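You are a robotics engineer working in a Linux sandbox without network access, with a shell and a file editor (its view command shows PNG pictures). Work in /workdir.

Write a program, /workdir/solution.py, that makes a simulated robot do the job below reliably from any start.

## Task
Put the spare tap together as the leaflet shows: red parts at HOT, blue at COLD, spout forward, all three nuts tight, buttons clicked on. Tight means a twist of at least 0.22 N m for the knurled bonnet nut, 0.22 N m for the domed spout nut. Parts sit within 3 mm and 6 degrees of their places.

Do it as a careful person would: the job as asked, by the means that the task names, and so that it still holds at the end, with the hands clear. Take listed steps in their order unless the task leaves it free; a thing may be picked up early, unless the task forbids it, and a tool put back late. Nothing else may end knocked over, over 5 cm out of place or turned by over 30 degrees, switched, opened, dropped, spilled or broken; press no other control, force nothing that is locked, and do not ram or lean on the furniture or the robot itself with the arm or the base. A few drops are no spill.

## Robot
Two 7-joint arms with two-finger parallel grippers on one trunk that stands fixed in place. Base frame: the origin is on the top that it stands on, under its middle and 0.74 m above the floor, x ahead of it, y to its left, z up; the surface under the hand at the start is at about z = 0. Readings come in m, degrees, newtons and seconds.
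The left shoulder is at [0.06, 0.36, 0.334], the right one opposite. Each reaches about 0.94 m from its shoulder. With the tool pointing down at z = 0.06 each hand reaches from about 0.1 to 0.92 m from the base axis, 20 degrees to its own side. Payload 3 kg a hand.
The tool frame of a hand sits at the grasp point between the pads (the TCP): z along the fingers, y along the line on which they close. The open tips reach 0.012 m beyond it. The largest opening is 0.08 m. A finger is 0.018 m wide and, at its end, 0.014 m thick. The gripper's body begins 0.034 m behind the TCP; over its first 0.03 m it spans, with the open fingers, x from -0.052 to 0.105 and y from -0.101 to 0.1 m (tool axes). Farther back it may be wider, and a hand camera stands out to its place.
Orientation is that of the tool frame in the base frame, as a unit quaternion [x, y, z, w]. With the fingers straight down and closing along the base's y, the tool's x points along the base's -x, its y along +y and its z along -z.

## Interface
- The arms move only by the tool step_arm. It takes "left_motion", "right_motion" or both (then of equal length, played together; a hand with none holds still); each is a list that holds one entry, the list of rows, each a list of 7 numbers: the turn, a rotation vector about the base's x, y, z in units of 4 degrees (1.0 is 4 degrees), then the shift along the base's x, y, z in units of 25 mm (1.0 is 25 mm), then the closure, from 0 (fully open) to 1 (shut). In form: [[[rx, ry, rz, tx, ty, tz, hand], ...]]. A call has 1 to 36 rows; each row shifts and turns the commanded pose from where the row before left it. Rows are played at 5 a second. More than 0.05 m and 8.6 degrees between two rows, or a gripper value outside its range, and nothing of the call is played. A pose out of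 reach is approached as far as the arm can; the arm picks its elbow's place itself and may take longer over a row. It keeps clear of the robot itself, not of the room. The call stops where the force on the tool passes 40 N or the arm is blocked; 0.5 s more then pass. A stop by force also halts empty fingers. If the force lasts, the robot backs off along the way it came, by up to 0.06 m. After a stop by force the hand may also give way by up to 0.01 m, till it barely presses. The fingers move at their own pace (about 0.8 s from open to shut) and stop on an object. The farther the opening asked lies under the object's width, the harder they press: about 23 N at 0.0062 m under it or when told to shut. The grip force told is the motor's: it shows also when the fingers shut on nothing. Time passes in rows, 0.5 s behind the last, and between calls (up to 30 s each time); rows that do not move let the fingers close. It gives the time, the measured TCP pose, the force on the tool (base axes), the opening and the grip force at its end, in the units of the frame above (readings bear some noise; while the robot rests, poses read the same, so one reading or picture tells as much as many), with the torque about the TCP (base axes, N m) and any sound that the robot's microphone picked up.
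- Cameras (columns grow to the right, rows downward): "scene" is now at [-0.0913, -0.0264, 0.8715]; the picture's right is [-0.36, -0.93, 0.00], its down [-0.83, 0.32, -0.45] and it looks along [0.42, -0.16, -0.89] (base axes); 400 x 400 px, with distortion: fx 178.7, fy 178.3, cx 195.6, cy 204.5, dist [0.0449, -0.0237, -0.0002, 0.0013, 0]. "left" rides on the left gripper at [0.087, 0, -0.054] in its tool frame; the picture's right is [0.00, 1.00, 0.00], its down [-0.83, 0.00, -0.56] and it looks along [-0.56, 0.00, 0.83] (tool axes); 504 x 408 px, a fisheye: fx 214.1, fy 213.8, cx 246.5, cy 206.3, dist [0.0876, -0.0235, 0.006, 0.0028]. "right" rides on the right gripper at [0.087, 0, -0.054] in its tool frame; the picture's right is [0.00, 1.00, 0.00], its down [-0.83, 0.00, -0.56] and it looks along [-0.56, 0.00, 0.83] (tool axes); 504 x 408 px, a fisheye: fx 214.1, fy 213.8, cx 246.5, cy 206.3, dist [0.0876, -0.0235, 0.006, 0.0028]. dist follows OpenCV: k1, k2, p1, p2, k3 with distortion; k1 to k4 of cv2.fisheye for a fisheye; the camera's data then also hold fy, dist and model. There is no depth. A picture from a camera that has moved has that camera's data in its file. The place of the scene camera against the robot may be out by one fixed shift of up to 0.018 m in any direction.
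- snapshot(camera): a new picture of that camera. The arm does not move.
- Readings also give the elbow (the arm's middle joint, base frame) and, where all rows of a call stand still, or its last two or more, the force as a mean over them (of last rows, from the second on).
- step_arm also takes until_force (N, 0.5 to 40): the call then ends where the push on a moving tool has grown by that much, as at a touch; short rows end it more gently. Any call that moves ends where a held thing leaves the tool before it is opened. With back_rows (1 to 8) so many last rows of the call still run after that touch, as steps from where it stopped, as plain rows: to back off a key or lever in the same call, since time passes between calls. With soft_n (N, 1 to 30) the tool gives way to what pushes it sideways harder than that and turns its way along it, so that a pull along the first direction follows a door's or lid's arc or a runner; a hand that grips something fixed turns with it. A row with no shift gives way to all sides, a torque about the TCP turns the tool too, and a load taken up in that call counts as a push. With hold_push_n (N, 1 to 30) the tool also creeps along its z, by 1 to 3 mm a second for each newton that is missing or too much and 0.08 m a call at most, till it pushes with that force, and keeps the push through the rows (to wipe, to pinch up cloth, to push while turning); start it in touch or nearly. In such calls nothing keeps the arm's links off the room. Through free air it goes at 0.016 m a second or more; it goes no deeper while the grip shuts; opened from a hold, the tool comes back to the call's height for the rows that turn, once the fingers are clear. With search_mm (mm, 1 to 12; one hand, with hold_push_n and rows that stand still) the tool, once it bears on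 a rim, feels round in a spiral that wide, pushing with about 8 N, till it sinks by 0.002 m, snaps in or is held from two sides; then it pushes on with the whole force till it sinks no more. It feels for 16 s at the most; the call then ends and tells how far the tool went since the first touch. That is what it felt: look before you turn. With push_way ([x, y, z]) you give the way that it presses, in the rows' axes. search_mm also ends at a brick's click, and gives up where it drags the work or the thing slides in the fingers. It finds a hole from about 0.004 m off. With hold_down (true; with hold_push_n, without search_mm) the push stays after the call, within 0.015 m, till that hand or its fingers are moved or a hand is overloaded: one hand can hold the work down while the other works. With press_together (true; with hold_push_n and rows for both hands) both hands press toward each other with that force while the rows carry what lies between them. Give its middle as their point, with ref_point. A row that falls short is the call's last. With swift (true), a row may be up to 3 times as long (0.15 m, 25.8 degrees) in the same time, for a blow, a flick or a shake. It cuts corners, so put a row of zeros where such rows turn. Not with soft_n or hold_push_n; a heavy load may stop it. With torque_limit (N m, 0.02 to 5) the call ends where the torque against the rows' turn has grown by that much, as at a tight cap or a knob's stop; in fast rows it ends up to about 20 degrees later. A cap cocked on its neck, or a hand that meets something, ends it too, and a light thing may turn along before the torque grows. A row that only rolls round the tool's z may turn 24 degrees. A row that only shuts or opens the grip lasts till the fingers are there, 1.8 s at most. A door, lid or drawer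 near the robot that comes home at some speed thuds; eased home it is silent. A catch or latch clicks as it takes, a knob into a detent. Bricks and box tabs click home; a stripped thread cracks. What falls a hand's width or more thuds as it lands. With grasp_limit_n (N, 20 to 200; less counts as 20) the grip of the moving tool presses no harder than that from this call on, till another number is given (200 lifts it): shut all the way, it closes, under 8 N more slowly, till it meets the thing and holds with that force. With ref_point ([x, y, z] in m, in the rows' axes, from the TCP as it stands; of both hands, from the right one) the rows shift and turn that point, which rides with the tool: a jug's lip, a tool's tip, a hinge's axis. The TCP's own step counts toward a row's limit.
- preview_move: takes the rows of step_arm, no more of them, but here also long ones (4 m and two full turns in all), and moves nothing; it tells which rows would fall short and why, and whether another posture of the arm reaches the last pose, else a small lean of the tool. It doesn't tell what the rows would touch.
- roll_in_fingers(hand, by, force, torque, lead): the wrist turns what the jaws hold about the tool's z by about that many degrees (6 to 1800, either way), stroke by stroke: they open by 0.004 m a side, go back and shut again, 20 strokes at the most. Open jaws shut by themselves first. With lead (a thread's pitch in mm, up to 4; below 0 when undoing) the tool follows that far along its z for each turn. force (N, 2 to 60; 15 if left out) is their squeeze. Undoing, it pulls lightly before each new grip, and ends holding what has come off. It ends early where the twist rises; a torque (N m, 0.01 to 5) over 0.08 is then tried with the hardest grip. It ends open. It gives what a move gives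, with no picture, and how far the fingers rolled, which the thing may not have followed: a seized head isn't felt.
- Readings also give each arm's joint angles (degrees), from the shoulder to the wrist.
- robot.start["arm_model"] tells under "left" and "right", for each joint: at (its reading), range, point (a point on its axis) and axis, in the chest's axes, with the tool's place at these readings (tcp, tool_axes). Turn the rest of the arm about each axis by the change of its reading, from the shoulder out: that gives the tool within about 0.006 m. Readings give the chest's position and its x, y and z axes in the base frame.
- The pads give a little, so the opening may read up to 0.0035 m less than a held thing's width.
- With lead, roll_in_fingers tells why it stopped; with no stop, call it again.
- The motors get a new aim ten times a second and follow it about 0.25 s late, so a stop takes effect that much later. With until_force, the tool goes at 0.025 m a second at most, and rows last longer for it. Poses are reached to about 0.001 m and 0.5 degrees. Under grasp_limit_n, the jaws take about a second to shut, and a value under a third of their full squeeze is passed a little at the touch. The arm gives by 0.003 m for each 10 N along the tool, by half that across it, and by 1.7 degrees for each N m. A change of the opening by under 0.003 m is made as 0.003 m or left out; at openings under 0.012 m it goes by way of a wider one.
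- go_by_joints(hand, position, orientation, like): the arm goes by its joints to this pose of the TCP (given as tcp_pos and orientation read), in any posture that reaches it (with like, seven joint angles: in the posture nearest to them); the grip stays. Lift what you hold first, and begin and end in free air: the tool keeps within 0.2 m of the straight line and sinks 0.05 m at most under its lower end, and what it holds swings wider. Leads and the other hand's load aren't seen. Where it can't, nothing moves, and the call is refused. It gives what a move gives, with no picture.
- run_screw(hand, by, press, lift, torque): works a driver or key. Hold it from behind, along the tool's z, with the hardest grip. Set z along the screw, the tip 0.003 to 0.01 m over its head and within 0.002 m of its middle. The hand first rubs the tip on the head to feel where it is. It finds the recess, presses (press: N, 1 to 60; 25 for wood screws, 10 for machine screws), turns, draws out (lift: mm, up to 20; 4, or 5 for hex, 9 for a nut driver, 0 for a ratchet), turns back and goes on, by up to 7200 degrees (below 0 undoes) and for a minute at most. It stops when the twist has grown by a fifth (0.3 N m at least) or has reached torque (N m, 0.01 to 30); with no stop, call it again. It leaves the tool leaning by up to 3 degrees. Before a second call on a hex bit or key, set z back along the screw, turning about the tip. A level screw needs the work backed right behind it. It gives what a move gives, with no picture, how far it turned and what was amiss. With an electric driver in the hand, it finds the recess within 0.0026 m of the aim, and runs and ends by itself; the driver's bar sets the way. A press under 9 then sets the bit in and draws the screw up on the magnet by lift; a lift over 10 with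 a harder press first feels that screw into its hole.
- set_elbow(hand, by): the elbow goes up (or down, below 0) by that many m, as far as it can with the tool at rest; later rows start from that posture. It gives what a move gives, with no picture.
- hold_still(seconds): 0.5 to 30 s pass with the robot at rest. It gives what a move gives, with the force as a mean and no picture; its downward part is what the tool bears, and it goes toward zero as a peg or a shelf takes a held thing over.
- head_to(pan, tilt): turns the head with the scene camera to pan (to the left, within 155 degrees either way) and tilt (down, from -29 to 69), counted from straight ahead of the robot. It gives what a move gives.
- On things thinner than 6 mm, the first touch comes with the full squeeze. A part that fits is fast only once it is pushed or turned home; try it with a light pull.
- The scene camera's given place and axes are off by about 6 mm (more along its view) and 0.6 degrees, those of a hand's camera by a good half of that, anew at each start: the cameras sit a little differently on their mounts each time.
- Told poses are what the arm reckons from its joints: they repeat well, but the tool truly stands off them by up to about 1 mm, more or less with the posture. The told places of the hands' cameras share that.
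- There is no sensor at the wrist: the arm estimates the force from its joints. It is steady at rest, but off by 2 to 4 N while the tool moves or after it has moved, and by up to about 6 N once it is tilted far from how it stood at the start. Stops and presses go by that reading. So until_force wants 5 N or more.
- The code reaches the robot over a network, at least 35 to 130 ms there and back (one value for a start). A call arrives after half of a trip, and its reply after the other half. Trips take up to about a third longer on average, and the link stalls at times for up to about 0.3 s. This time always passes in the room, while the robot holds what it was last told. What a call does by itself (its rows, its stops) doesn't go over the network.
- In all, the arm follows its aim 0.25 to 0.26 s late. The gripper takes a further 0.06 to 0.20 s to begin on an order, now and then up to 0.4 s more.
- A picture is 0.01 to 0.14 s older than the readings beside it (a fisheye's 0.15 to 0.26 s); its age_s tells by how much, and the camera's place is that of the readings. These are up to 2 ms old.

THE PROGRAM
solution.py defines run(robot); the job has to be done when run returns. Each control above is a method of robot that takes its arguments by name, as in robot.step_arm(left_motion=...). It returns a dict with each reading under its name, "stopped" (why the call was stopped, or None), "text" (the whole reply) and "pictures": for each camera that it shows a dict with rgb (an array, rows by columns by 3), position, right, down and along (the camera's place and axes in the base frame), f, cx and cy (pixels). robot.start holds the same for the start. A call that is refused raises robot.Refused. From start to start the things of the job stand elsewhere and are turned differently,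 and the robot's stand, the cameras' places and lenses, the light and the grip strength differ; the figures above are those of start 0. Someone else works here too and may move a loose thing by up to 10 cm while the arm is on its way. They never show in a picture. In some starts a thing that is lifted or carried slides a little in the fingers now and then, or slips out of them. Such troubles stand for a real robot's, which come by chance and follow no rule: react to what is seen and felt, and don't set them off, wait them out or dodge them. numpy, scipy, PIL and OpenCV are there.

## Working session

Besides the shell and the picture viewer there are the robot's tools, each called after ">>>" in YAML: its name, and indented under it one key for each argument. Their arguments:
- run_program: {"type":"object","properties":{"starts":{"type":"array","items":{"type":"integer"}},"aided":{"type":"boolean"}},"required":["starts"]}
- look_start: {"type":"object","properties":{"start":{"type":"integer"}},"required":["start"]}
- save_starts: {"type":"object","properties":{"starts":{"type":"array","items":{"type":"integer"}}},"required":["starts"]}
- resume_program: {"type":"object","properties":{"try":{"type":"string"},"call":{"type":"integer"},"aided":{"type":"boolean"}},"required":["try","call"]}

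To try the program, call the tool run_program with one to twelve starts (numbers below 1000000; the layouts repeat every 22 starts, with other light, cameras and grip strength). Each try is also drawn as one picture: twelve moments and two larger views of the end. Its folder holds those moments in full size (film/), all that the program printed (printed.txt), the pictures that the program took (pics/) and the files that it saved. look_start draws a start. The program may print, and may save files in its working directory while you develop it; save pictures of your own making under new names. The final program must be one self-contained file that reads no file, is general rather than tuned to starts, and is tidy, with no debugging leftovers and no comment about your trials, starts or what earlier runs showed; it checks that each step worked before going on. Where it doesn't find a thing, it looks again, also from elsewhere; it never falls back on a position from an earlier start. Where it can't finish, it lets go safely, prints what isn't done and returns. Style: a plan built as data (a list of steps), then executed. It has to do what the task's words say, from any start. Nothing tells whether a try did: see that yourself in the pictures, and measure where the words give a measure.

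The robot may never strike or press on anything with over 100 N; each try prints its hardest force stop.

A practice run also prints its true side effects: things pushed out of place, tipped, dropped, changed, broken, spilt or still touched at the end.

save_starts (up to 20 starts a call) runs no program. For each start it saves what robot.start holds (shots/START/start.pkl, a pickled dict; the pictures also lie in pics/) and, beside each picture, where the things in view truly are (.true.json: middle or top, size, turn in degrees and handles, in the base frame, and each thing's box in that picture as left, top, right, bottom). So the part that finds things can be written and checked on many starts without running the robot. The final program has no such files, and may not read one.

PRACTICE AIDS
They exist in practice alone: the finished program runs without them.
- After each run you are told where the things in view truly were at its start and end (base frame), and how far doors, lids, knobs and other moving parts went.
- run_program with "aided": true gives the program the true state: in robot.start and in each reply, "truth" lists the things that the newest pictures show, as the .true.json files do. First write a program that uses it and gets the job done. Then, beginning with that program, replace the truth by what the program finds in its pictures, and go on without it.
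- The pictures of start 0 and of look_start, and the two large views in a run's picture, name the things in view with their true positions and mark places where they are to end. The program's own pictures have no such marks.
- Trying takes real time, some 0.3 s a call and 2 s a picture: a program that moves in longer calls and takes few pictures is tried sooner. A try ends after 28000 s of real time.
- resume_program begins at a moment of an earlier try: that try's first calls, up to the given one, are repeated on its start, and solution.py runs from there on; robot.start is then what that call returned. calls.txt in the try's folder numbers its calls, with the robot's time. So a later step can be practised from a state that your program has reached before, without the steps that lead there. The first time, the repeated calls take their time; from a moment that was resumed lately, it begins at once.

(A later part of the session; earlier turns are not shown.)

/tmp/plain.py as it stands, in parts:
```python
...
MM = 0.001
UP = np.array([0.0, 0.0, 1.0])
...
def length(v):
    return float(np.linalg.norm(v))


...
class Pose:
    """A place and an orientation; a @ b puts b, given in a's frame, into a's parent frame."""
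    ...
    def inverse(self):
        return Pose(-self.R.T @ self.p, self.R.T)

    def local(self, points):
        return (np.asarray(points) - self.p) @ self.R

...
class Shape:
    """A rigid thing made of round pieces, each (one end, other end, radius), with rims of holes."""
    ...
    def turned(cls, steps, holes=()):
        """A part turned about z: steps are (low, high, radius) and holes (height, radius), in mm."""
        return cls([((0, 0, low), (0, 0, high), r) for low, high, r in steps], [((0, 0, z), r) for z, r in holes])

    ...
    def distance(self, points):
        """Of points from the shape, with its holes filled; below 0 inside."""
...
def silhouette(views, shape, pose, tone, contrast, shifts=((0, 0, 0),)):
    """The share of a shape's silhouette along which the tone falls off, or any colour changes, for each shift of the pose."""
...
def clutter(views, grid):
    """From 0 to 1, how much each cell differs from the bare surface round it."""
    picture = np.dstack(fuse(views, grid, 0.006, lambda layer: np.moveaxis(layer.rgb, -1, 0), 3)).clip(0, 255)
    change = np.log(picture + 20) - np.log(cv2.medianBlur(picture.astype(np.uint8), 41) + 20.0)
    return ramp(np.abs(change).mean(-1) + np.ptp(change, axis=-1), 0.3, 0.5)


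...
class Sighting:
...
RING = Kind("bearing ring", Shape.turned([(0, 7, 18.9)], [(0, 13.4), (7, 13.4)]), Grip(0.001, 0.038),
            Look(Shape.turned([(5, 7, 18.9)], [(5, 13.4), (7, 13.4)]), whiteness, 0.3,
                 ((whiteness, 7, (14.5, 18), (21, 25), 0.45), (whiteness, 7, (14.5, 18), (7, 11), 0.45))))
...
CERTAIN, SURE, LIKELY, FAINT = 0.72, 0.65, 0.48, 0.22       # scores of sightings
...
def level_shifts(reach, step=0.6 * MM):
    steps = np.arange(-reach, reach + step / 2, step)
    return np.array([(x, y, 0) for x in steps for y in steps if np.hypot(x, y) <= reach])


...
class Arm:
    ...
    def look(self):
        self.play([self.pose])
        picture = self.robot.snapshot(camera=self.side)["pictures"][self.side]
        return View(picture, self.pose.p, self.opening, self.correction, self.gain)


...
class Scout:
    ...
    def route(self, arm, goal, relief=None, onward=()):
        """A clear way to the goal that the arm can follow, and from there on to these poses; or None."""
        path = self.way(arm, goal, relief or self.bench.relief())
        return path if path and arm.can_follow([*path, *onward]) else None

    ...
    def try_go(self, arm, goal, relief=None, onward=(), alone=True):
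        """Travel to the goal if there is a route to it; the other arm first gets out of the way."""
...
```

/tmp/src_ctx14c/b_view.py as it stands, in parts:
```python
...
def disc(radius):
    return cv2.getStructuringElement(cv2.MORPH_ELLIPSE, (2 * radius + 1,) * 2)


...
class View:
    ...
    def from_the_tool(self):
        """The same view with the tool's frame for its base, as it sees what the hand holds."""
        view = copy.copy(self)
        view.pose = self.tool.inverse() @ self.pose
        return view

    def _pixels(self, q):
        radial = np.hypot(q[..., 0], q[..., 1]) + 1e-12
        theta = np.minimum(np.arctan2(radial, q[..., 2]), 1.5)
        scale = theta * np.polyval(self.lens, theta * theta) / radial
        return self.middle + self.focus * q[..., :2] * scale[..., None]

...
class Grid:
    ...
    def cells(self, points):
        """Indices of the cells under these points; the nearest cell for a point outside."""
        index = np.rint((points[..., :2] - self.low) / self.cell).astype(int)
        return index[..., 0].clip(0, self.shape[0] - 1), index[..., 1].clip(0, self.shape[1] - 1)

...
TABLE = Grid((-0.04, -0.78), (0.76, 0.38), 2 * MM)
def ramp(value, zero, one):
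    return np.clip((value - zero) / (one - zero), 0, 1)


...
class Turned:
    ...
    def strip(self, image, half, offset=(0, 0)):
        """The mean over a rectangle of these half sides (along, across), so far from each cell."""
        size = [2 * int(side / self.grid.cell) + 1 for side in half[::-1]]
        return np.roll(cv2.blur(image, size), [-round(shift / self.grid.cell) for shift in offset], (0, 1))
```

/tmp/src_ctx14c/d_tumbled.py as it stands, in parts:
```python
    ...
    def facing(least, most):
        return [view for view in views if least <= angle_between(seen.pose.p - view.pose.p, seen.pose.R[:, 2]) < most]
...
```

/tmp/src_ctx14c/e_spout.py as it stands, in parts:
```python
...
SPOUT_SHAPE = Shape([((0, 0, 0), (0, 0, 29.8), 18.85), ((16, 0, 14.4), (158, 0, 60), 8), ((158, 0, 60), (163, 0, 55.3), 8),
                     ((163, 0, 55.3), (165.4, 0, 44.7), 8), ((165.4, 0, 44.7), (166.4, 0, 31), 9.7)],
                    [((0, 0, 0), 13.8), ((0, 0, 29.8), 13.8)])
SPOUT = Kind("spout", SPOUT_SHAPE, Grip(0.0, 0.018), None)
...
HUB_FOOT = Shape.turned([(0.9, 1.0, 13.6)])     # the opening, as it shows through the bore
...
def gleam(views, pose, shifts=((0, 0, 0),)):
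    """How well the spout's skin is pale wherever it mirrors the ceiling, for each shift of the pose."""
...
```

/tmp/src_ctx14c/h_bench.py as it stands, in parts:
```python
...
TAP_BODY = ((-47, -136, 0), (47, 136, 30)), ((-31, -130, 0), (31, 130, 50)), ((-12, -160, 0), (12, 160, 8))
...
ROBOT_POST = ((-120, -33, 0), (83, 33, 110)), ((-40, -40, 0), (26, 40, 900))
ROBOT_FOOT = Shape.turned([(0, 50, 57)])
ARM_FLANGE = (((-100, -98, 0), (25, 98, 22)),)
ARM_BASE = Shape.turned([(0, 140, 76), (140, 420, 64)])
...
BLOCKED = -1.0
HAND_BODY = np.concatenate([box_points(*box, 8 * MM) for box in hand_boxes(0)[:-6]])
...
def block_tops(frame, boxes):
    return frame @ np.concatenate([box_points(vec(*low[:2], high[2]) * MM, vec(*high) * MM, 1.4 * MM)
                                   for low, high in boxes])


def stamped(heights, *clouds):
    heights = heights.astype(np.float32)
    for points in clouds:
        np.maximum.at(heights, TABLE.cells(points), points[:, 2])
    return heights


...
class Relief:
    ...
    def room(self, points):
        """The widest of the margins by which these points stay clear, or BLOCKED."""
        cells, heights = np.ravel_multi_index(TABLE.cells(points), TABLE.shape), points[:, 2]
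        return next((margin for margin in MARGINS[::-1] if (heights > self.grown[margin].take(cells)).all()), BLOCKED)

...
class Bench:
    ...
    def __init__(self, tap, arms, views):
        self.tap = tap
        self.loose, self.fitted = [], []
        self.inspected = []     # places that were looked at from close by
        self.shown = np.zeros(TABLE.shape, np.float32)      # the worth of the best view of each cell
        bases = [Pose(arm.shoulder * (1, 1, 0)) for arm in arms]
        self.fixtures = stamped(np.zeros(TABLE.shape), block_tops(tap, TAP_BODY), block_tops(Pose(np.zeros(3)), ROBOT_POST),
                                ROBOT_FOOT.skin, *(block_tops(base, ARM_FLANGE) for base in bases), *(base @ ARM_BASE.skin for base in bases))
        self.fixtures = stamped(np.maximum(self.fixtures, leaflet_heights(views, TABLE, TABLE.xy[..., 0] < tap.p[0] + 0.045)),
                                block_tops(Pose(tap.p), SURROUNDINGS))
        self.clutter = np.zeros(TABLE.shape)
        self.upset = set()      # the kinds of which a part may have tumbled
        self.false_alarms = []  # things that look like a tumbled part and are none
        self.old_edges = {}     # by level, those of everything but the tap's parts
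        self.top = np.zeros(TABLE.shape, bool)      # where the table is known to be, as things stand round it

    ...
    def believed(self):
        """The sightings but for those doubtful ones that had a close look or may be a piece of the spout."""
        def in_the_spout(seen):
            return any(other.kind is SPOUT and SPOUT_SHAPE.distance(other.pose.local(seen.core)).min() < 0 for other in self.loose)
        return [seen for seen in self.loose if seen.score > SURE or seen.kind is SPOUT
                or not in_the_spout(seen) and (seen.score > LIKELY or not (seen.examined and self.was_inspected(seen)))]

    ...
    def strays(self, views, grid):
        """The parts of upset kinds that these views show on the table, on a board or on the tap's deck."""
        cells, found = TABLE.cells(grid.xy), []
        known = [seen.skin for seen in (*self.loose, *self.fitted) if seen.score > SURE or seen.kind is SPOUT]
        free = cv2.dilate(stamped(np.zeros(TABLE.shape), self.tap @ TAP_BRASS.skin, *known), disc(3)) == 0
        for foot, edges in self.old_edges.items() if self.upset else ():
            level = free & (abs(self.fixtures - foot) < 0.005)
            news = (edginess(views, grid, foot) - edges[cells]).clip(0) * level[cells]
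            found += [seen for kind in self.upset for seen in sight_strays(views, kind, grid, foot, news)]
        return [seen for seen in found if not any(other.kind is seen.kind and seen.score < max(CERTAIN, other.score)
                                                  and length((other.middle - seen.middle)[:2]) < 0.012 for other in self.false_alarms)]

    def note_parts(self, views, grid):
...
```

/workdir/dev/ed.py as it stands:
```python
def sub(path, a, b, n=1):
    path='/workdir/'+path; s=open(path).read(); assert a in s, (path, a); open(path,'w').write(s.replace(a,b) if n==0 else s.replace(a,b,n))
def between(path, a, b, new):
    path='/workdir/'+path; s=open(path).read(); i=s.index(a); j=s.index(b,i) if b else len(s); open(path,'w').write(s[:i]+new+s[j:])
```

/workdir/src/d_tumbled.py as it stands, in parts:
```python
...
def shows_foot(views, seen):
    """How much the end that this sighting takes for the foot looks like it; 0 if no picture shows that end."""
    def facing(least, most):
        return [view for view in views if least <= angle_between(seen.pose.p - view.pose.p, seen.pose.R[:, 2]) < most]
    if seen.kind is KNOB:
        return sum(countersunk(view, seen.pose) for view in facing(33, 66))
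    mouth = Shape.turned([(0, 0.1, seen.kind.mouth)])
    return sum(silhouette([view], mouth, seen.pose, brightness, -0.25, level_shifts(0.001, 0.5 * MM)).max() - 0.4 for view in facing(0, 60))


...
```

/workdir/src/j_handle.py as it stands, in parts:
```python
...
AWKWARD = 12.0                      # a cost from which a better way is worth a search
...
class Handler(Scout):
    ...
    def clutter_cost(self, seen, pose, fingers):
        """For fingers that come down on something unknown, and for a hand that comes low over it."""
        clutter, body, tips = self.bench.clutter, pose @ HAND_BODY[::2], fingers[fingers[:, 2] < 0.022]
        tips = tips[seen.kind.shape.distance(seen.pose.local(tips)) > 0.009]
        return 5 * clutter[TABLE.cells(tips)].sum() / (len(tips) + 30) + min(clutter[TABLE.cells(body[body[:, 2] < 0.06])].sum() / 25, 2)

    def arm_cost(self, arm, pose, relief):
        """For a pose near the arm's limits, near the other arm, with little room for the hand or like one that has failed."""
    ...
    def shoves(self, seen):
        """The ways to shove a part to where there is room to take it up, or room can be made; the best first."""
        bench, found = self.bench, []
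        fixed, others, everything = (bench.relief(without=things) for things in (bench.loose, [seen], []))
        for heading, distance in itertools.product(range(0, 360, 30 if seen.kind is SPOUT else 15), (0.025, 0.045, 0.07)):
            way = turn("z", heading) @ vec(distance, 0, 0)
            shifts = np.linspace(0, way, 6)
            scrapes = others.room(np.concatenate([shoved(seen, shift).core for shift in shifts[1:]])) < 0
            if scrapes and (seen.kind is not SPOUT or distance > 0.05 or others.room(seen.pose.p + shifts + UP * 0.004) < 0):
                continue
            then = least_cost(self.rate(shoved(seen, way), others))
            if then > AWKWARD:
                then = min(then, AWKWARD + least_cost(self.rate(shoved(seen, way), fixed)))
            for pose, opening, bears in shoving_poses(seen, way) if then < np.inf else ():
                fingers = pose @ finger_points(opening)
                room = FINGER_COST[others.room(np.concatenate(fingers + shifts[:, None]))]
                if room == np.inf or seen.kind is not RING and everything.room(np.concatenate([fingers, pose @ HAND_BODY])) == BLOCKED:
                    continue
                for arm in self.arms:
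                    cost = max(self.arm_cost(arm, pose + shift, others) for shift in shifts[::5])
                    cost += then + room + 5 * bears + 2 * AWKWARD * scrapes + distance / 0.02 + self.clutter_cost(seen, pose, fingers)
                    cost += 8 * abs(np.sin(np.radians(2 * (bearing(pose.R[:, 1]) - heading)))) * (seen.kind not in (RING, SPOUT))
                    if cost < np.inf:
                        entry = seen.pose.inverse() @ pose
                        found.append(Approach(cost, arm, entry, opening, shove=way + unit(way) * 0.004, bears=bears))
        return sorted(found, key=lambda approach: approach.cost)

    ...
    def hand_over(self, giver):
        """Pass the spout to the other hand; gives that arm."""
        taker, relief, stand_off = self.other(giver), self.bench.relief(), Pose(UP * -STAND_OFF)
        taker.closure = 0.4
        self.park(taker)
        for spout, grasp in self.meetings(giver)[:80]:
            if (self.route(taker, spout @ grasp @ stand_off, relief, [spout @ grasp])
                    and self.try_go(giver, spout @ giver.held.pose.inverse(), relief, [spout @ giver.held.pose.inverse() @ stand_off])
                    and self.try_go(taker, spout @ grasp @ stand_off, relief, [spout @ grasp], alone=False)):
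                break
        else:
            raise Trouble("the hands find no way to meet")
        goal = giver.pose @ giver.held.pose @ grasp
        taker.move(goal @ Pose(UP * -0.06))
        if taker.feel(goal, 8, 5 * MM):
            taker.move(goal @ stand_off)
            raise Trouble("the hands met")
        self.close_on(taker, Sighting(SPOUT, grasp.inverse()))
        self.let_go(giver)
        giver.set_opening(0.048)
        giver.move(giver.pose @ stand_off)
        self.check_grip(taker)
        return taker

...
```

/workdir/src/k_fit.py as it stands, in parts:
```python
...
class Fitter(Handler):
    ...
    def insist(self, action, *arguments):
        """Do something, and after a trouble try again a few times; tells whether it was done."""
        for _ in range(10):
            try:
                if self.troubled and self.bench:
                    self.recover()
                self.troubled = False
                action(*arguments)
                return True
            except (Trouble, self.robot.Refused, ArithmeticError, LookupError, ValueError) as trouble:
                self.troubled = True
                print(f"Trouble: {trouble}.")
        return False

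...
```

```bash
cd /workdir; grep -n "from_the_tool" -B1 -A8 src/*.py | cut -c1-160; grep -n "from_the_tool" dev/log.py; awk 'length>130 {print FILENAME":"FNR": "$0}' src/*.py
```

```text
src/b_view.py-71-
src/b_view.py:72:    def from_the_tool(self):
src/b_view.py-73-        """The same view with the tool's frame for its base, as it sees what the hand holds."""
src/b_view.py-74-        view = copy.copy(self)
src/b_view.py-75-        view.pose = self.tool.inverse() @ self.pose
src/b_view.py-76-        return view
src/b_view.py-77-
src/b_view.py-78-    def _pixels(self, q):
src/b_view.py-79-        radial = np.hypot(q[..., 0], q[..., 1]) + 1e-12
src/b_view.py-80-        theta = np.minimum(np.arctan2(radial, q[..., 2]), 1.5)
src/d_tumbled.py:67:     return sum(silhouette([view], mouth, seen.pose, brightness, -0.25, level_shifts(0.001, 0.5 * MM)).max() - 0.4 for view in facing(0, 60))
src/e_spout.py:23:             ridge = turned.strip(tone, (0.025, 0.005)) - np.maximum(*(turned.strip(tone, (0.025, 0.003), (0, side)) for side in (-0.0131, 0.0131)))
src/e_spout.py:69:     return Sighting(SPOUT, pose, float(3.2 * share * gleam(views, pose)[0] * silhouette(views, SPOUT_SHAPE, pose, whiteness, 0.25)[0]))
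src/e_spout.py:114:     scores = silhouette([view], HUB_FOOT, pose, goldenness, -0.6, shifts) + silhouette([view], HUB_FOOT, pose, whiteness, 0.8, shifts)
src/h_bench.py:73:                                 ROBOT_FOOT.skin, *(block_tops(base, ARM_FLANGE) for base in bases), *(base @ ARM_BASE.skin for base in bases))
src/h_bench.py:94:         self.clutter = clutter(views, TABLE) * (cv2.dilate(cv2.morphologyEx(np.uint8(parts), cv2.MORPH_CLOSE, disc(8)), disc(2)) == 0)
src/h_bench.py:115:         unknown = (cv2.dilate(self.fixtures, disc(5)) == 0) & (np.hypot(x, y) < 0.47) & (x < 0.2) & (y > -0.3) & (TABLE.xy[..., 0] > 0.04)
src/h_bench.py:131:             return any(other.kind is SPOUT and SPOUT_SHAPE.distance(other.pose.local(seen.core)).min() < 0 for other in self.loose)
src/h_bench.py:137:         found = [(seen.score * ramp(length(seen.middle - self.tap.p), 0.72, 0.42), seen) for seen in self.believed() if seen.kind is kind]
src/h_bench.py:155:                                                   and length((other.middle - seen.middle)[:2]) < 0.012 for other in self.false_alarms)]
src/j_handle.py:219:         return 5 * clutter[TABLE.cells(tips)].sum() / (len(tips) + 30) + min(clutter[TABLE.cells(body[body[:, 2] < 0.06])].sum() / 25, 2)
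src/j_handle.py:258:                 if room == np.inf or seen.kind is not RING and everything.room(np.concatenate([fingers, pose @ HAND_BODY])) == BLOCKED:
src/j_handle.py:262:                     cost += then + room + 5 * bears + 2 * AWKWARD * scrapes + distance / 0.02 + self.clutter_cost(seen, pose, fingers)
src/j_handle.py:373:         for apart, station, yaw in itertools.product((*range(-180, -99, 10), *range(100, 181, 10)), (0.04, 0.085, 0.1, 0.115, 0.125), (0, 180)):
src/j_handle.py:401:                     and self.try_go(giver, spout @ giver.held.pose.inverse(), relief, [spout @ giver.held.pose.inverse() @ stand_off])
src/k_fit.py:59:         return silhouette([view], look.face, Pose(axis + UP * step.home), look.tone, look.contrast, level_shifts(0.003)).max() > 0.3
```

```bash
cd /workdir; grep -n "copy\." src/*.py | cut -c1-120; sed -n 20,25p src/e_spout.py; sed -n 66,69p src/e_spout.py; PYTHONPATH=dev python - <<'E'
from ed import *
between('src/b_view.py','    def from_the_tool(self):','    def _pixels(self, q):','')
sub('src/d_tumbled.py','''    mouth = Shape.turned([(0, 0.1, seen.kind.mouth)])
    return sum(silhouette([view], mouth, seen.pose, brightness, -0.25, level_shifts(0.001, 0.5 * MM)).max() - 0.4 for view in facing(0, 60))
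''','''    mouth, shifts = Shape.turned([(0, 0.1, seen.kind.mouth)]), level_shifts(0.001, 0.5 * MM)
    return sum(silhouette([view], mouth, seen.pose, brightness, -0.25, shifts).max() - 0.4 for view in facing(0, 60))
''')
sub('src/e_spout.py','''            ridge = turned.strip(tone, (0.025, 0.005)) - np.maximum(*(turned.strip(tone, (0.025, 0.003), (0, side)) for side in (-0.0131, 0.0131)))
''','''            flanks = [turned.strip(tone, (0.025, 0.003), (0, side)) for side in (-0.0131, 0.0131)]
            ridge = turned.strip(tone, (0.025, 0.005)) - np.maximum(*flanks)
''')
sub('src/e_spout.py','''    return Sighting(SPOUT, pose, float(3.2 * share * gleam(views, pose)[0] * silhouette(views, SPOUT_SHAPE, pose, whiteness, 0.25)[0]))
''','''    outline = silhouette(views, SPOUT_SHAPE, pose, whiteness, 0.25)[0]
    return Sighting(SPOUT, pose, float(3.2 * share * gleam(views, pose)[0] * outline))
''')
sub('src/e_spout.py','''    scores = silhouette([view], HUB_FOOT, pose, goldenness, -0.6, shifts) + silhouette([view], HUB_FOOT, pose, whiteness, 0.8, shifts)
''','''    scores = (silhouette([view], HUB_FOOT, pose, goldenness, -0.6, shifts)
              + silhouette([view], HUB_FOOT, pose, whiteness, 0.8, shifts))
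''')
sub('src/h_bench.py','''        self.fixtures = stamped(np.zeros(TABLE.shape), block_tops(tap, TAP_BODY), block_tops(Pose(np.zeros(3)), ROBOT_POST),
                                ROBOT_FOOT.skin, *(block_tops(base, ARM_FLANGE) for base in bases), *(base @ ARM_BASE.skin for base in bases))
''','''        robot = [block_tops(Pose(np.zeros(3)), ROBOT_POST), ROBOT_FOOT.skin,
                 *(block_tops(base, ARM_FLANGE) for base in bases), *(base @ ARM_BASE.skin for base in bases)]
        self.fixtures = stamped(np.zeros(TABLE.shape), block_tops(tap, TAP_BODY), *robot)
''')
sub('src/h_bench.py','''        self.clutter = clutter(views, TABLE) * (cv2.dilate(cv2.morphologyEx(np.uint8(parts), cv2.MORPH_CLOSE, disc(8)), disc(2)) == 0)
''','''        round_the_parts = cv2.dilate(cv2.morphologyEx(np.uint8(parts), cv2.MORPH_CLOSE, disc(8)), disc(2))
        self.clutter = clutter(views, TABLE) * (round_the_parts == 0)
''')
sub('src/h_bench.py','''        unknown = (cv2.dilate(self.fixtures, disc(5)) == 0) & (np.hypot(x, y) < 0.47) & (x < 0.2) & (y > -0.3) & (TABLE.xy[..., 0] > 0.04)
''','''        unknown = (np.hypot(x, y) < 0.47) & (x < 0.2) & (y > -0.3) & (TABLE.xy[..., 0] > 0.04)
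        unknown &= cv2.dilate(self.fixtures, disc(5)) == 0
''')
sub('src/h_bench.py','''            return any(other.kind is SPOUT and SPOUT_SHAPE.distance(other.pose.local(seen.core)).min() < 0 for other in self.loose)
''','''            return any(SPOUT_SHAPE.distance(other.pose.local(seen.core)).min() < 0
                       for other in self.loose if other.kind is SPOUT)
''')
sub('src/h_bench.py','''        found = [(seen.score * ramp(length(seen.middle - self.tap.p), 0.72, 0.42), seen) for seen in self.believed() if seen.kind is kind]
''','''        found = [(seen.score * ramp(length(seen.middle - self.tap.p), 0.72, 0.42), seen)
                 for seen in self.believed() if seen.kind is kind]
''')
sub('src/h_bench.py','''        return [seen for seen in found if not any(other.kind is seen.kind and seen.score < max(CERTAIN, other.score)
                                                  and length((other.middle - seen.middle)[:2]) < 0.012 for other in self.false_alarms)]
''','''        return [seen for seen in found if not self.is_false_alarm(seen)]

    def is_false_alarm(self, seen):
        return any(other.kind is seen.kind and seen.score < max(CERTAIN, other.score)
                   and length((other.middle - seen.middle)[:2]) < 0.012 for other in self.false_alarms)
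''')
sub('src/j_handle.py','''        return 5 * clutter[TABLE.cells(tips)].sum() / (len(tips) + 30) + min(clutter[TABLE.cells(body[body[:, 2] < 0.06])].sum() / 25, 2)
''','''        under_tips, under_body = (clutter[TABLE.cells(points)].sum() for points in (tips, body[body[:, 2] < 0.06]))
        return 5 * under_tips / (len(tips) + 30) + min(under_body / 25, 2)
''')
sub('src/j_handle.py','''                if room == np.inf or seen.kind is not RING and everything.room(np.concatenate([fingers, pose @ HAND_BODY])) == BLOCKED:
                    continue
''','''                if room == np.inf or (seen.kind is not RING
                                      and everything.room(np.concatenate([fingers, pose @ HAND_BODY])) == BLOCKED):
                    continue
''')
sub('src/j_handle.py','''                    cost = max(self.arm_cost(arm, pose + shift, others) for shift in shifts[::5])
                    cost += then + room + 5 * bears + 2 * AWKWARD * scrapes + distance / 0.02 + self.clutter_cost(seen, pose, fingers)
''','''                    cost = max(self.arm_cost(arm, pose + shift, others) for shift in shifts[::5]) + then + room
                    cost += 5 * bears + 2 * AWKWARD * scrapes + distance / 0.02 + self.clutter_cost(seen, pose, fingers)
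''')
sub('src/j_handle.py','''        for apart, station, yaw in itertools.product((*range(-180, -99, 10), *range(100, 181, 10)), (0.04, 0.085, 0.1, 0.115, 0.125), (0, 180)):
''','''        angles = (*range(-180, -99, 10), *range(100, 181, 10))
        for apart, station, yaw in itertools.product(angles, (0.04, 0.085, 0.1, 0.115, 0.125), (0, 180)):
''')
sub('src/j_handle.py','''            if (self.route(taker, spout @ grasp @ stand_off, relief, [spout @ grasp])
                    and self.try_go(giver, spout @ giver.held.pose.inverse(), relief, [spout @ giver.held.pose.inverse() @ stand_off])
                    and self.try_go(taker, spout @ grasp @ stand_off, relief, [spout @ grasp], alone=False)):
''','''            giving, taking = spout @ giver.held.pose.inverse(), spout @ grasp
            if (self.route(taker, taking @ stand_off, relief, [taking])
                    and self.try_go(giver, giving, relief, [giving @ stand_off])
                    and self.try_go(taker, taking @ stand_off, relief, [taking], alone=False)):
''')
sub('src/k_fit.py','''        return silhouette([view], look.face, Pose(axis + UP * step.home), look.tone, look.contrast, level_shifts(0.003)).max() > 0.3
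''','''        scores = silhouette([view], look.face, Pose(axis + UP * step.home), look.tone, look.contrast, level_shifts(0.003))
        return scores.max() > 0.3
''')
sub('src/k_fit.py','''            except (Trouble, self.robot.Refused, ArithmeticError, LookupError, ValueError) as trouble:
''','''            except Exception as trouble:    # a refused call or a fit that fails is a trouble like any other
''')
E
grep -n "copy" src/*.py | cut -c1-120; grep -n "field\|stats\." src/*.py | cut -c1-120 | head -5; awk 'length>130 {print FILENAME":"FNR": "$0}' src/*.py
```

```text
src/b_view.py:74:        view = copy.copy(self)
        for heading in range(0, 180, 6):
            turned = Turned(grid, heading)
            tone = turned.of(pale)
            ridge = turned.strip(tone, (0.025, 0.005)) - np.maximum(*(turned.strip(tone, (0.025, 0.003), (0, side)) for side in (-0.0131, 0.0131)))
            score = turned.back(np.minimum(*(turned.strip(ridge, (0, 0), (end, 0)) for end in (-0.025, 0.025))))
            headings, best = np.where(score > best, heading, headings), np.maximum(score, best)
def fit_spout(views, pose, reaches=(4, 2.5, 1.5, 1.5)):
    """The pose drawn onto the edges, and how well it then fits."""
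    pose, share = fit_pose(views, SPOUT_SHAPE, pose, [0.005] * 3 + [0.15] * 3, reaches)
    return Sighting(SPOUT, pose, float(3.2 * share * gleam(views, pose)[0] * silhouette(views, SPOUT_SHAPE, pose, whiteness, 0.25)[0]))
src/a_head.py:11:import copy
src/a_head.py:14:from dataclasses import dataclass, field, replace
src/a_head.py:74:    R: np.ndarray = field(default_factory=lambda: np.eye(3))
src/c_tz_room.py:51:        slope, offset = stats.siegelslopes(points[:, 0], points[:, 1])
```

```bash
cd /workdir; sed -i '/^import copy$/d' src/a_head.py; dev/build.sh dev/lib.py; cd dev; export OMP_NUM_THREADS=1 OPENBLAS_NUM_THREADS=1; (timeout 300 python fake.py 10 > /tmp/f1.txt 2>&1 &  timeout 300 python fake.py 6 > /tmp/f2.txt 2>&1; wait); cat /tmp/f1.txt /tmp/f2.txt | cut -c1-500; cd ..; dev/build.sh solution.py dev/log.py dev/r1.py; python -m py_compile solution.py; rm -rf /tmp/src_ctx14c; cp -r src /tmp/src_ctx14c
```

```text
START 10: ||MISSING rubber seat;|||l nut 59 -124 L15 c12;|||||||l ring 194 -377 L22 c26;|r spout 268 -300 L21 c14; pass l 115 134; pass r 40 -6;||r ring 222 -299 L45 c14;||| 83s
START 6: ||r seat 507 -80 L7 c15;|r cartridge 162 -214 L40 c9;||||||||r diverter 119 39 L40 c10;||r spout 330 -516 L21 c10;||||| 34s
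```

>>> run_program:
  starts: [125,126,123,128,138,121]
  aided: true

```text
start 125: the program ran to its end; ended at 1596 s after 1116 calls; force stops 1, the hardest at 40 N; side effects: none; picture: runs/061_start125/film.png
truly, at the start (base frame, m): red cartridge middle [0.321, 0.242, 0.03], turned -8.0 degrees; acrylic knob middle [0.41, 0.117, 0.016], turned -165.0 degrees; rubber valve seat middle [0.383, 0.26, 0.006], turned -36.0 degrees; blue cartridge middle [0.307, -0.006, 0.03], turned -42.0 degrees; acrylic knob middle [0.505, 0.114, 0.016], turned 115.0 degrees; spray diverter middle [0.39, 0.039, 0.017], turned 79.0 degrees; nylon bearing ring middle [0.286, -0.114, 0.004], turned -130.0 degrees; nylon bearing ring middle [0.099, -0.183, 0.004], turned 163.0 degrees; swivel spout middle [0.274, -0.421, 0.033], turned -2.0 degrees; knurled bonnet nut middle [0.155, 0.208, 0.008], turned -159.0 degrees; red index button middle [0.279, -0.216, 0.005], turned -150.0 degrees; knurled bonnet nut middle [0.239, 0.142, 0.008], turned -100.0 degrees; blue index button middle [0.264, -0.286, 0.005], turned -171.0 degrees; domed spout nut middle [0.295, 0.061, 0.013], turned -65.0 degrees; tap leaflet middle [0.56, -0.161, 0.133], turned -85.0 degrees; can opener leaflet middle [0.579, 0.44, 0.133], turned -90.0 degrees
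truly, at the end (base frame, m): acrylic knob middle [0.39, -0.253, 0.086], turned 158.0 degrees; blue cartridge middle [0.39, -0.252, 0.078], turned -79.0 degrees; acrylic knob middle [0.39, -0.048, 0.086], turned 178.0 degrees; swivel spout middle [0.31, -0.147, 0.094], turned -92.0 degrees; knurled bonnet nut middle [0.39, -0.252, 0.06], turned -77.0 degrees; knurled bonnet nut middle [0.39, -0.048, 0.06], turned -16.0 degrees; domed spout nut middle [0.39, -0.15, 0.109], turned 35.0 degrees; can opener shell middle [0.26, 0.608, 0.054], turned -90.0 degrees; iron foot weight middle [0.4, 0.6, 0.016], turned 0.0 degrees; pump leaflet middle [0.579, -0.727, 0.133], turned -90.0 degrees; brass spacer middle [0.19, 0.41, 0.01], turned -90.0 degrees; percolator leaflet middle [0.579, -0.952, 0.523], turned -90.0 degrees
Trouble: the right arm was stopped: stopped in row 4 (right hand): the held thing left the tool; the commanded pose is now the measured one.
Trouble: the spout does not show on its post.
Trouble: the spout does not show on its post.
Trouble: the spout does not come to its place.
Trouble: the spout does not show on its post.
The tap is assembled.
[1116 1596s] end

start 126: the program ran to its end; ended at 1369 s after 955 calls; force stops 0; side effects: none; picture: runs/061_start126/film.png
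truly, at the start (base frame, m): rubber valve seat middle [0.267, 0.134, 0.006], turned 150.0 degrees; acrylic knob middle [0.144, -0.16, 0.016], turned -108.0 degrees; rubber valve seat middle [0.276, 0.026, 0.006], turned -20.0 degrees; blue cartridge middle [0.317, 0.241, 0.03], turned 133.0 degrees; acrylic knob middle [0.353, 0.047, 0.016], turned 96.0 degrees; spray diverter middle [0.379, 0.12, 0.017], turned 11.0 degrees; nylon bearing ring middle [0.224, -0.151, 0.004], turned 158.0 degrees; swivel spout middle [0.388, -0.324, 0.036], turned 131.0 degrees; knurled bonnet nut middle [0.095, 0.061, 0.008], turned -90.0 degrees; red index button middle [0.257, -0.225, 0.005], turned -45.0 degrees; knurled bonnet nut middle [0.347, 0.166, 0.008], turned 82.0 degrees; blue index button middle [0.298, -0.155, 0.005], turned -149.0 degrees; domed spout nut middle [0.51, 0.168, 0.013], turned 9.0 degrees; tap leaflet middle [0.579, -0.15, 0.133], turned -90.0 degrees; can opener leaflet middle [0.579, 0.44, 0.133], turned -90.0 degrees; micro switch block middle [0.385, 0.32, 0.012], turned -90.0 degrees
truly, at the end (base frame, m): rubber valve seat middle [0.39, -0.252, 0.042], turned 109.0 degrees; acrylic knob middle [0.39, -0.252, 0.086], turned -156.0 degrees; rubber valve seat middle [0.39, -0.048, 0.042], turned -38.0 degrees; blue cartridge middle [0.39, -0.252, 0.078], turned 96.0 degrees; acrylic knob middle [0.39, -0.048, 0.086], turned 99.0 degrees; spray diverter middle [0.39, -0.15, 0.097], turned -10.0 degrees; nylon bearing ring middle [0.39, -0.15, 0.054], turned 138.0 degrees; nylon bearing ring middle [0.391, -0.15, 0.092], turned -148.0 degrees; swivel spout middle [0.31, -0.147, 0.094], turned -92.0 degrees; knurled bonnet nut middle [0.39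, -0.252, 0.06], turned 21.0 degrees; red index button middle [0.39, -0.048, 0.107], turned 11.0 degrees; knurled bonnet nut middle [0.39, -0.048, 0.06], turned -169.0 degrees; blue index button middle [0.39, -0.252, 0.107], turned -136.0 degrees; domed spout nut middle [0.39, -0.15, 0.109], turned 124.0 degrees; can opener shell middle [0.26, 0.608, 0.054], turned -90.0 degrees; iron foot weight middle [0.4, 0.6, 0.016], turned 0.0 degrees
Trouble: the right arm was stopped: stopped in row 4 (right hand): the held thing left the tool; the commanded pose is now the measured one.
Trouble: the right arm was stopped: stopped in row 4 (right hand): the held thing left the tool; the commanded pose is now the measured one.
The tap is assembled.
[955 1369s] end

start 123: the program ran to its end; ended at 1469 s after 998 calls; force stops 0; side effects: none; picture: runs/061_start123/film.png
truly, at the start (base frame, m): rubber valve seat middle [0.469, 0.042, 0.006], turned 37.0 degrees; red cartridge middle [0.146, -0.22, 0.03], turned -28.0 degrees; acrylic knob middle [0.392, 0.036, 0.016], turned -90.0 degrees; rubber valve seat middle [0.142, -0.267, 0.006], turned -132.0 degrees; blue cartridge middle [0.169, 0.026, 0.03], turned 51.0 degrees; acrylic knob middle [0.234, 0.074, 0.016], turned 110.0 degrees; spray diverter middle [0.341, -0.022, 0.017], turned -141.0 degrees; nylon bearing ring middle [0.139, -0.039, 0.004], turned -77.0 degrees; nylon bearing ring middle [0.203, -0.208, 0.004], turned 71.0 degrees; swivel spout middle [0.233, -0.406, 0.027], turned -9.0 degrees; knurled bonnet nut middle [0.115, 0.086, 0.008], turned -7.0 degrees; red index button middle [0.337, -0.299, 0.005], turned -4.0 degrees; knurled bonnet nut middle [0.309, 0.042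, 0.008], turned -34.0 degrees; blue index button middle [0.379, -0.284, 0.005], turned 66.0 degrees; domed spout nut middle [0.505, 0.097, 0.013], turned 119.0 degrees; tap leaflet middle [0.625, -0.187, 0.133], turned -90.0 degrees
truly, at the end (base frame, m): rubber valve seat middle [0.44, -0.098, 0.042], turned 17.0 degrees; acrylic knob middle [0.44, -0.097, 0.086], turned -108.0 degrees; blue cartridge middle [0.44, -0.301, 0.078], turned -26.0 degrees; acrylic knob middle [0.44, -0.301, 0.086], turned 53.0 degrees; spray diverter middle [0.441, -0.2, 0.097], turned -168.0 degrees; nylon bearing ring middle [0.44, -0.2, 0.054], turned 57.0 degrees; swivel spout middle [0.36, -0.198, 0.094], turned -92.0 degrees; knurled bonnet nut middle [0.44, -0.098, 0.06], turned -8.0 degrees; red index button middle [0.44, -0.098, 0.107], turned 29.0 degrees; knurled bonnet nut middle [0.44, -0.302, 0.06], turned -7.0 degrees; blue index button middle [0.44, -0.301, 0.107], turned 52.0 degrees; domed spout nut middle [0.44, -0.2, 0.109], turned -136.0 degrees; can opener shell middle [0.31, 0.558, 0.054], turned -90.0 degrees; iron foot weight middle [0.45, 0.55, 0.016], turned 0.0 degrees; spout rest middle [0.287, -0.435, 0.023], turned -90.0 degrees
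Trouble: the domed nut on the post does not go in.
The tap is assembled.
[998 1469s] end

start 128: the program ran to its end; ended at 1795 s after 1214 calls; force stops 0; side effects: none; picture: runs/061_start128/film.png
truly, at the start (base frame, m): rubber valve seat middle [0.278, -0.308, 0.006], turned -13.0 degrees; red cartridge middle [0.355, -0.183, 0.03], turned 156.0 degrees; acrylic knob middle [0.344, -0.025, 0.016], turned -88.0 degrees; rubber valve seat middle [0.14, -0.154, 0.006], turned 135.0 degrees; acrylic knob middle [0.341, 0.107, 0.016], turned -140.0 degrees; spray diverter middle [0.49, -0.343, 0.017], turned 16.0 degrees; nylon bearing ring middle [0.256, -0.202, 0.004], turned 125.0 degrees; nylon bearing ring middle [0.173, -0.362, 0.004], turned 154.0 degrees; swivel spout middle [0.324, -0.376, 0.024], turned 84.0 degrees; knurled bonnet nut middle [0.123, 0.112, 0.008], turned 109.0 degrees; red index button middle [0.32, -0.251, 0.005], turned -48.0 degrees; knurled bonnet nut middle [0.198, 0.077, 0.008], turned 111.0 degrees; blue index button middle [0.317, -0.303, 0.005], turned 170.0 degrees; domed spout nut middle [0.415, 0.117, 0.013], turned 177.0 degrees; tap leaflet middle [0.629, -0.2, 0.133], turned -90.0 degrees; spout rest middle [0.354, -0.44, 0.023], turned -100.0 degrees
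truly, at the end (base frame, m): rubber valve seat middle [0.44, -0.098, 0.042], turned 9.0 degrees; red cartridge middle [0.44, -0.098, 0.078], turned 179.0 degrees; acrylic knob middle [0.441, -0.302, 0.086], turned -120.0 degrees; blue cartridge middle [0.441, -0.302, 0.078], turned -122.0 degrees; acrylic knob middle [0.44, -0.098, 0.086], turned -167.0 degrees; spray diverter middle [0.44, -0.2, 0.097], turned 67.0 degrees; nylon bearing ring middle [0.44, -0.2, 0.054], turned 100.0 degrees; swivel spout middle [0.36, -0.2, 0.094], turned -90.0 degrees; knurled bonnet nut middle [0.44, -0.302, 0.06], turned -83.0 degrees; red index button middle [0.44, -0.098, 0.107], turned -16.0 degrees; blue index button middle [0.441, -0.302, 0.107], turned 173.0 degrees; domed spout nut middle [0.44, -0.2, 0.109], turned -97.0 degrees; can opener shell middle [0.31, 0.558, 0.054], turned -90.0 degrees; iron foot weight middle [0.45, 0.55, 0.016], turned 0.0 degrees; spout rest middle [0.354, -0.44, 0.023], turned -100.0 degrees
Trouble: the right arm was stopped: stopped in row 4 (right hand): the held thing left the tool; the commanded pose is now the measured one.
Trouble: the right arm was stopped: stopped in row 5 (right hand): the held thing left the tool; the commanded pose is now the measured one.
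Trouble: the right arm was stopped: stopped in row 12 (right hand): the held thing left the tool; the commanded pose is now the measured one.
The tap is assembled.
[1214 1795s] end

start 138: the program ran to its end; ended at 1194 s after 872 calls; force stops 0; side effects: none; picture: runs/061_start138/film.png
truly, at the start (base frame, m): rubber valve seat middle [0.506, -0.08, 0.006], turned -101.0 degrees; red cartridge middle [0.161, -0.214, 0.03], turned -163.0 degrees; acrylic knob middle [0.347, 0.212, 0.016], turned 40.0 degrees; rubber valve seat middle [0.302, -0.172, 0.006], turned -9.0 degrees; blue cartridge middle [0.337, -0.049, 0.03], turned -144.0 degrees; acrylic knob middle [0.602, 0.123, 0.016], turned 82.0 degrees; nylon bearing ring middle [0.259, -0.224, 0.004], turned -29.0 degrees; nylon bearing ring middle [0.254, -0.297, 0.004], turned -51.0 degrees; swivel spout middle [0.326, -0.43, 0.026], turned -180.0 degrees; knurled bonnet nut middle [0.355, 0.132, 0.008], turned 103.0 degrees; red index button middle [0.392, -0.314, 0.005], turned -96.0 degrees; knurled bonnet nut middle [0.394, 0.067, 0.008], turned 166.0 degrees; blue index button middle [0.346, -0.315, 0.005], turned -95.0 degrees; domed spout nut middle [0.458, 0.076, 0.013], turned -43.0 degrees; tap leaflet middle [0.629, -0.15, 0.133], turned -90.0 degrees; spout rest middle [0.344, -0.395, 0.023], turned -89.0 degrees
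truly, at the end (base frame, m): rubber valve seat middle [0.44, -0.253, 0.042], turned -61.0 degrees; acrylic knob middle [0.44, -0.048, 0.086], turned -17.0 degrees; rubber valve seat middle [0.439, -0.048, 0.042], turned -26.0 degrees; blue cartridge middle [0.44, -0.252, 0.078], turned 170.0 degrees; acrylic knob middle [0.441, -0.252, 0.086], turned 124.0 degrees; nylon bearing ring middle [0.44, -0.15, 0.054], turned 27.0 degrees; nylon bearing ring middle [0.441, -0.15, 0.092], turned -41.0 degrees; swivel spout middle [0.36, -0.15, 0.094], turned -90.0 degrees; knurled bonnet nut middle [0.44, -0.048, 0.06], turned -149.0 degrees; red index button middle [0.44, -0.047, 0.107], turned -83.0 degrees; knurled bonnet nut middle [0.44, -0.252, 0.06], turned -128.0 degrees; blue index button middle [0.44, -0.252, 0.107], turned -92.0 degrees; domed spout nut middle [0.44, -0.15, 0.109], turned 45.0 degrees; can opener shell middle [0.31, 0.608, 0.054], turned -90.0 degrees; iron foot weight middle [0.45, 0.6, 0.016], turned 0.0 degrees
The tap is assembled.
[872 1194s] end

start 121: the program ran to its end; ended at 1987 s after 1233 calls; force stops 0; side effects: none; picture: runs/061_start121/film.png
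truly, at the start (base frame, m): rubber valve seat middle [0.434, -0.147, 0.006], turned -47.0 degrees; red cartridge middle [0.156, -0.242, 0.03], turned -147.0 degrees; acrylic knob middle [0.342, -0.374, 0.016], turned -34.0 degrees; rubber valve seat middle [0.305, -0.247, 0.006], turned 49.0 degrees; blue cartridge middle [0.132, -0.188, 0.03], turned -69.0 degrees; acrylic knob middle [0.536, -0.096, 0.016], turned 73.0 degrees; spray diverter middle [0.391, -0.225, 0.017], turned 127.0 degrees; nylon bearing ring middle [0.19, -0.463, 0.004], turned -129.0 degrees; nylon bearing ring middle [0.364, -0.512, 0.004], turned -110.0 degrees; swivel spout middle [0.243, -0.549, 0.016], turned 96.0 degrees; knurled bonnet nut middle [0.278, -0.146, 0.008], turned 12.0 degrees; red index button middle [0.271, -0.496, 0.005], turned 12.0 degrees; knurled bonnet nut middle [0.203, -0.081, 0.008], turned -50.0 degrees; blue index button middle [0.296, -0.554, 0.005], turned -151.0 degrees; domed spout nut middle [0.426, 0.013, 0.013], turned -149.0 degrees; spout rest middle [0.317, -0.642, 0.023], turned -89.0 degrees
truly, at the end (base frame, m): red cartridge middle [0.441, -0.298, 0.078], turned -174.0 degrees; acrylic knob middle [0.44, -0.502, 0.086], turned -45.0 degrees; blue cartridge middle [0.44, -0.502, 0.078], turned 134.0 degrees; acrylic knob middle [0.44, -0.298, 0.086], turned 58.0 degrees; nylon bearing ring middle [0.44, -0.4, 0.054], turned -158.0 degrees; nylon bearing ring middle [0.441, -0.4, 0.092], turned -102.0 degrees; swivel spout middle [0.36, -0.399, 0.094], turned -91.0 degrees; knurled bonnet nut middle [0.44, -0.502, 0.06], turned 50.0 degrees; red index button middle [0.441, -0.298, 0.107], turned 78.0 degrees; knurled bonnet nut middle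 [0.44, -0.298, 0.06], turned -22.0 degrees; blue index button middle [0.44, -0.502, 0.107], turned -140.0 degrees; domed spout nut middle [0.44, -0.4, 0.109], turned -81.0 degrees; motor rotor middle [0.31, 0.557, 0.046], turned -90.0 degrees; spout rest middle [0.317, -0.642, 0.023], turned -89.0 degrees; shaft holder middle [0.31, 0.605, 0.01], turned -90.0 degrees; large drive gear middle [0.395, 0.56, 0.009], turned -90.0 degrees
Trouble: the right arm was stopped: stopped in row 6 (right hand): the arm was blocked (hand on something outside); the commanded pose is now the measured one.
Trouble: the left arm was stopped: stopped in row 10 (left hand): the held thing left the tool; the commanded pose is now the measured one.
The tap is assembled.
[1233 1987s] end
```

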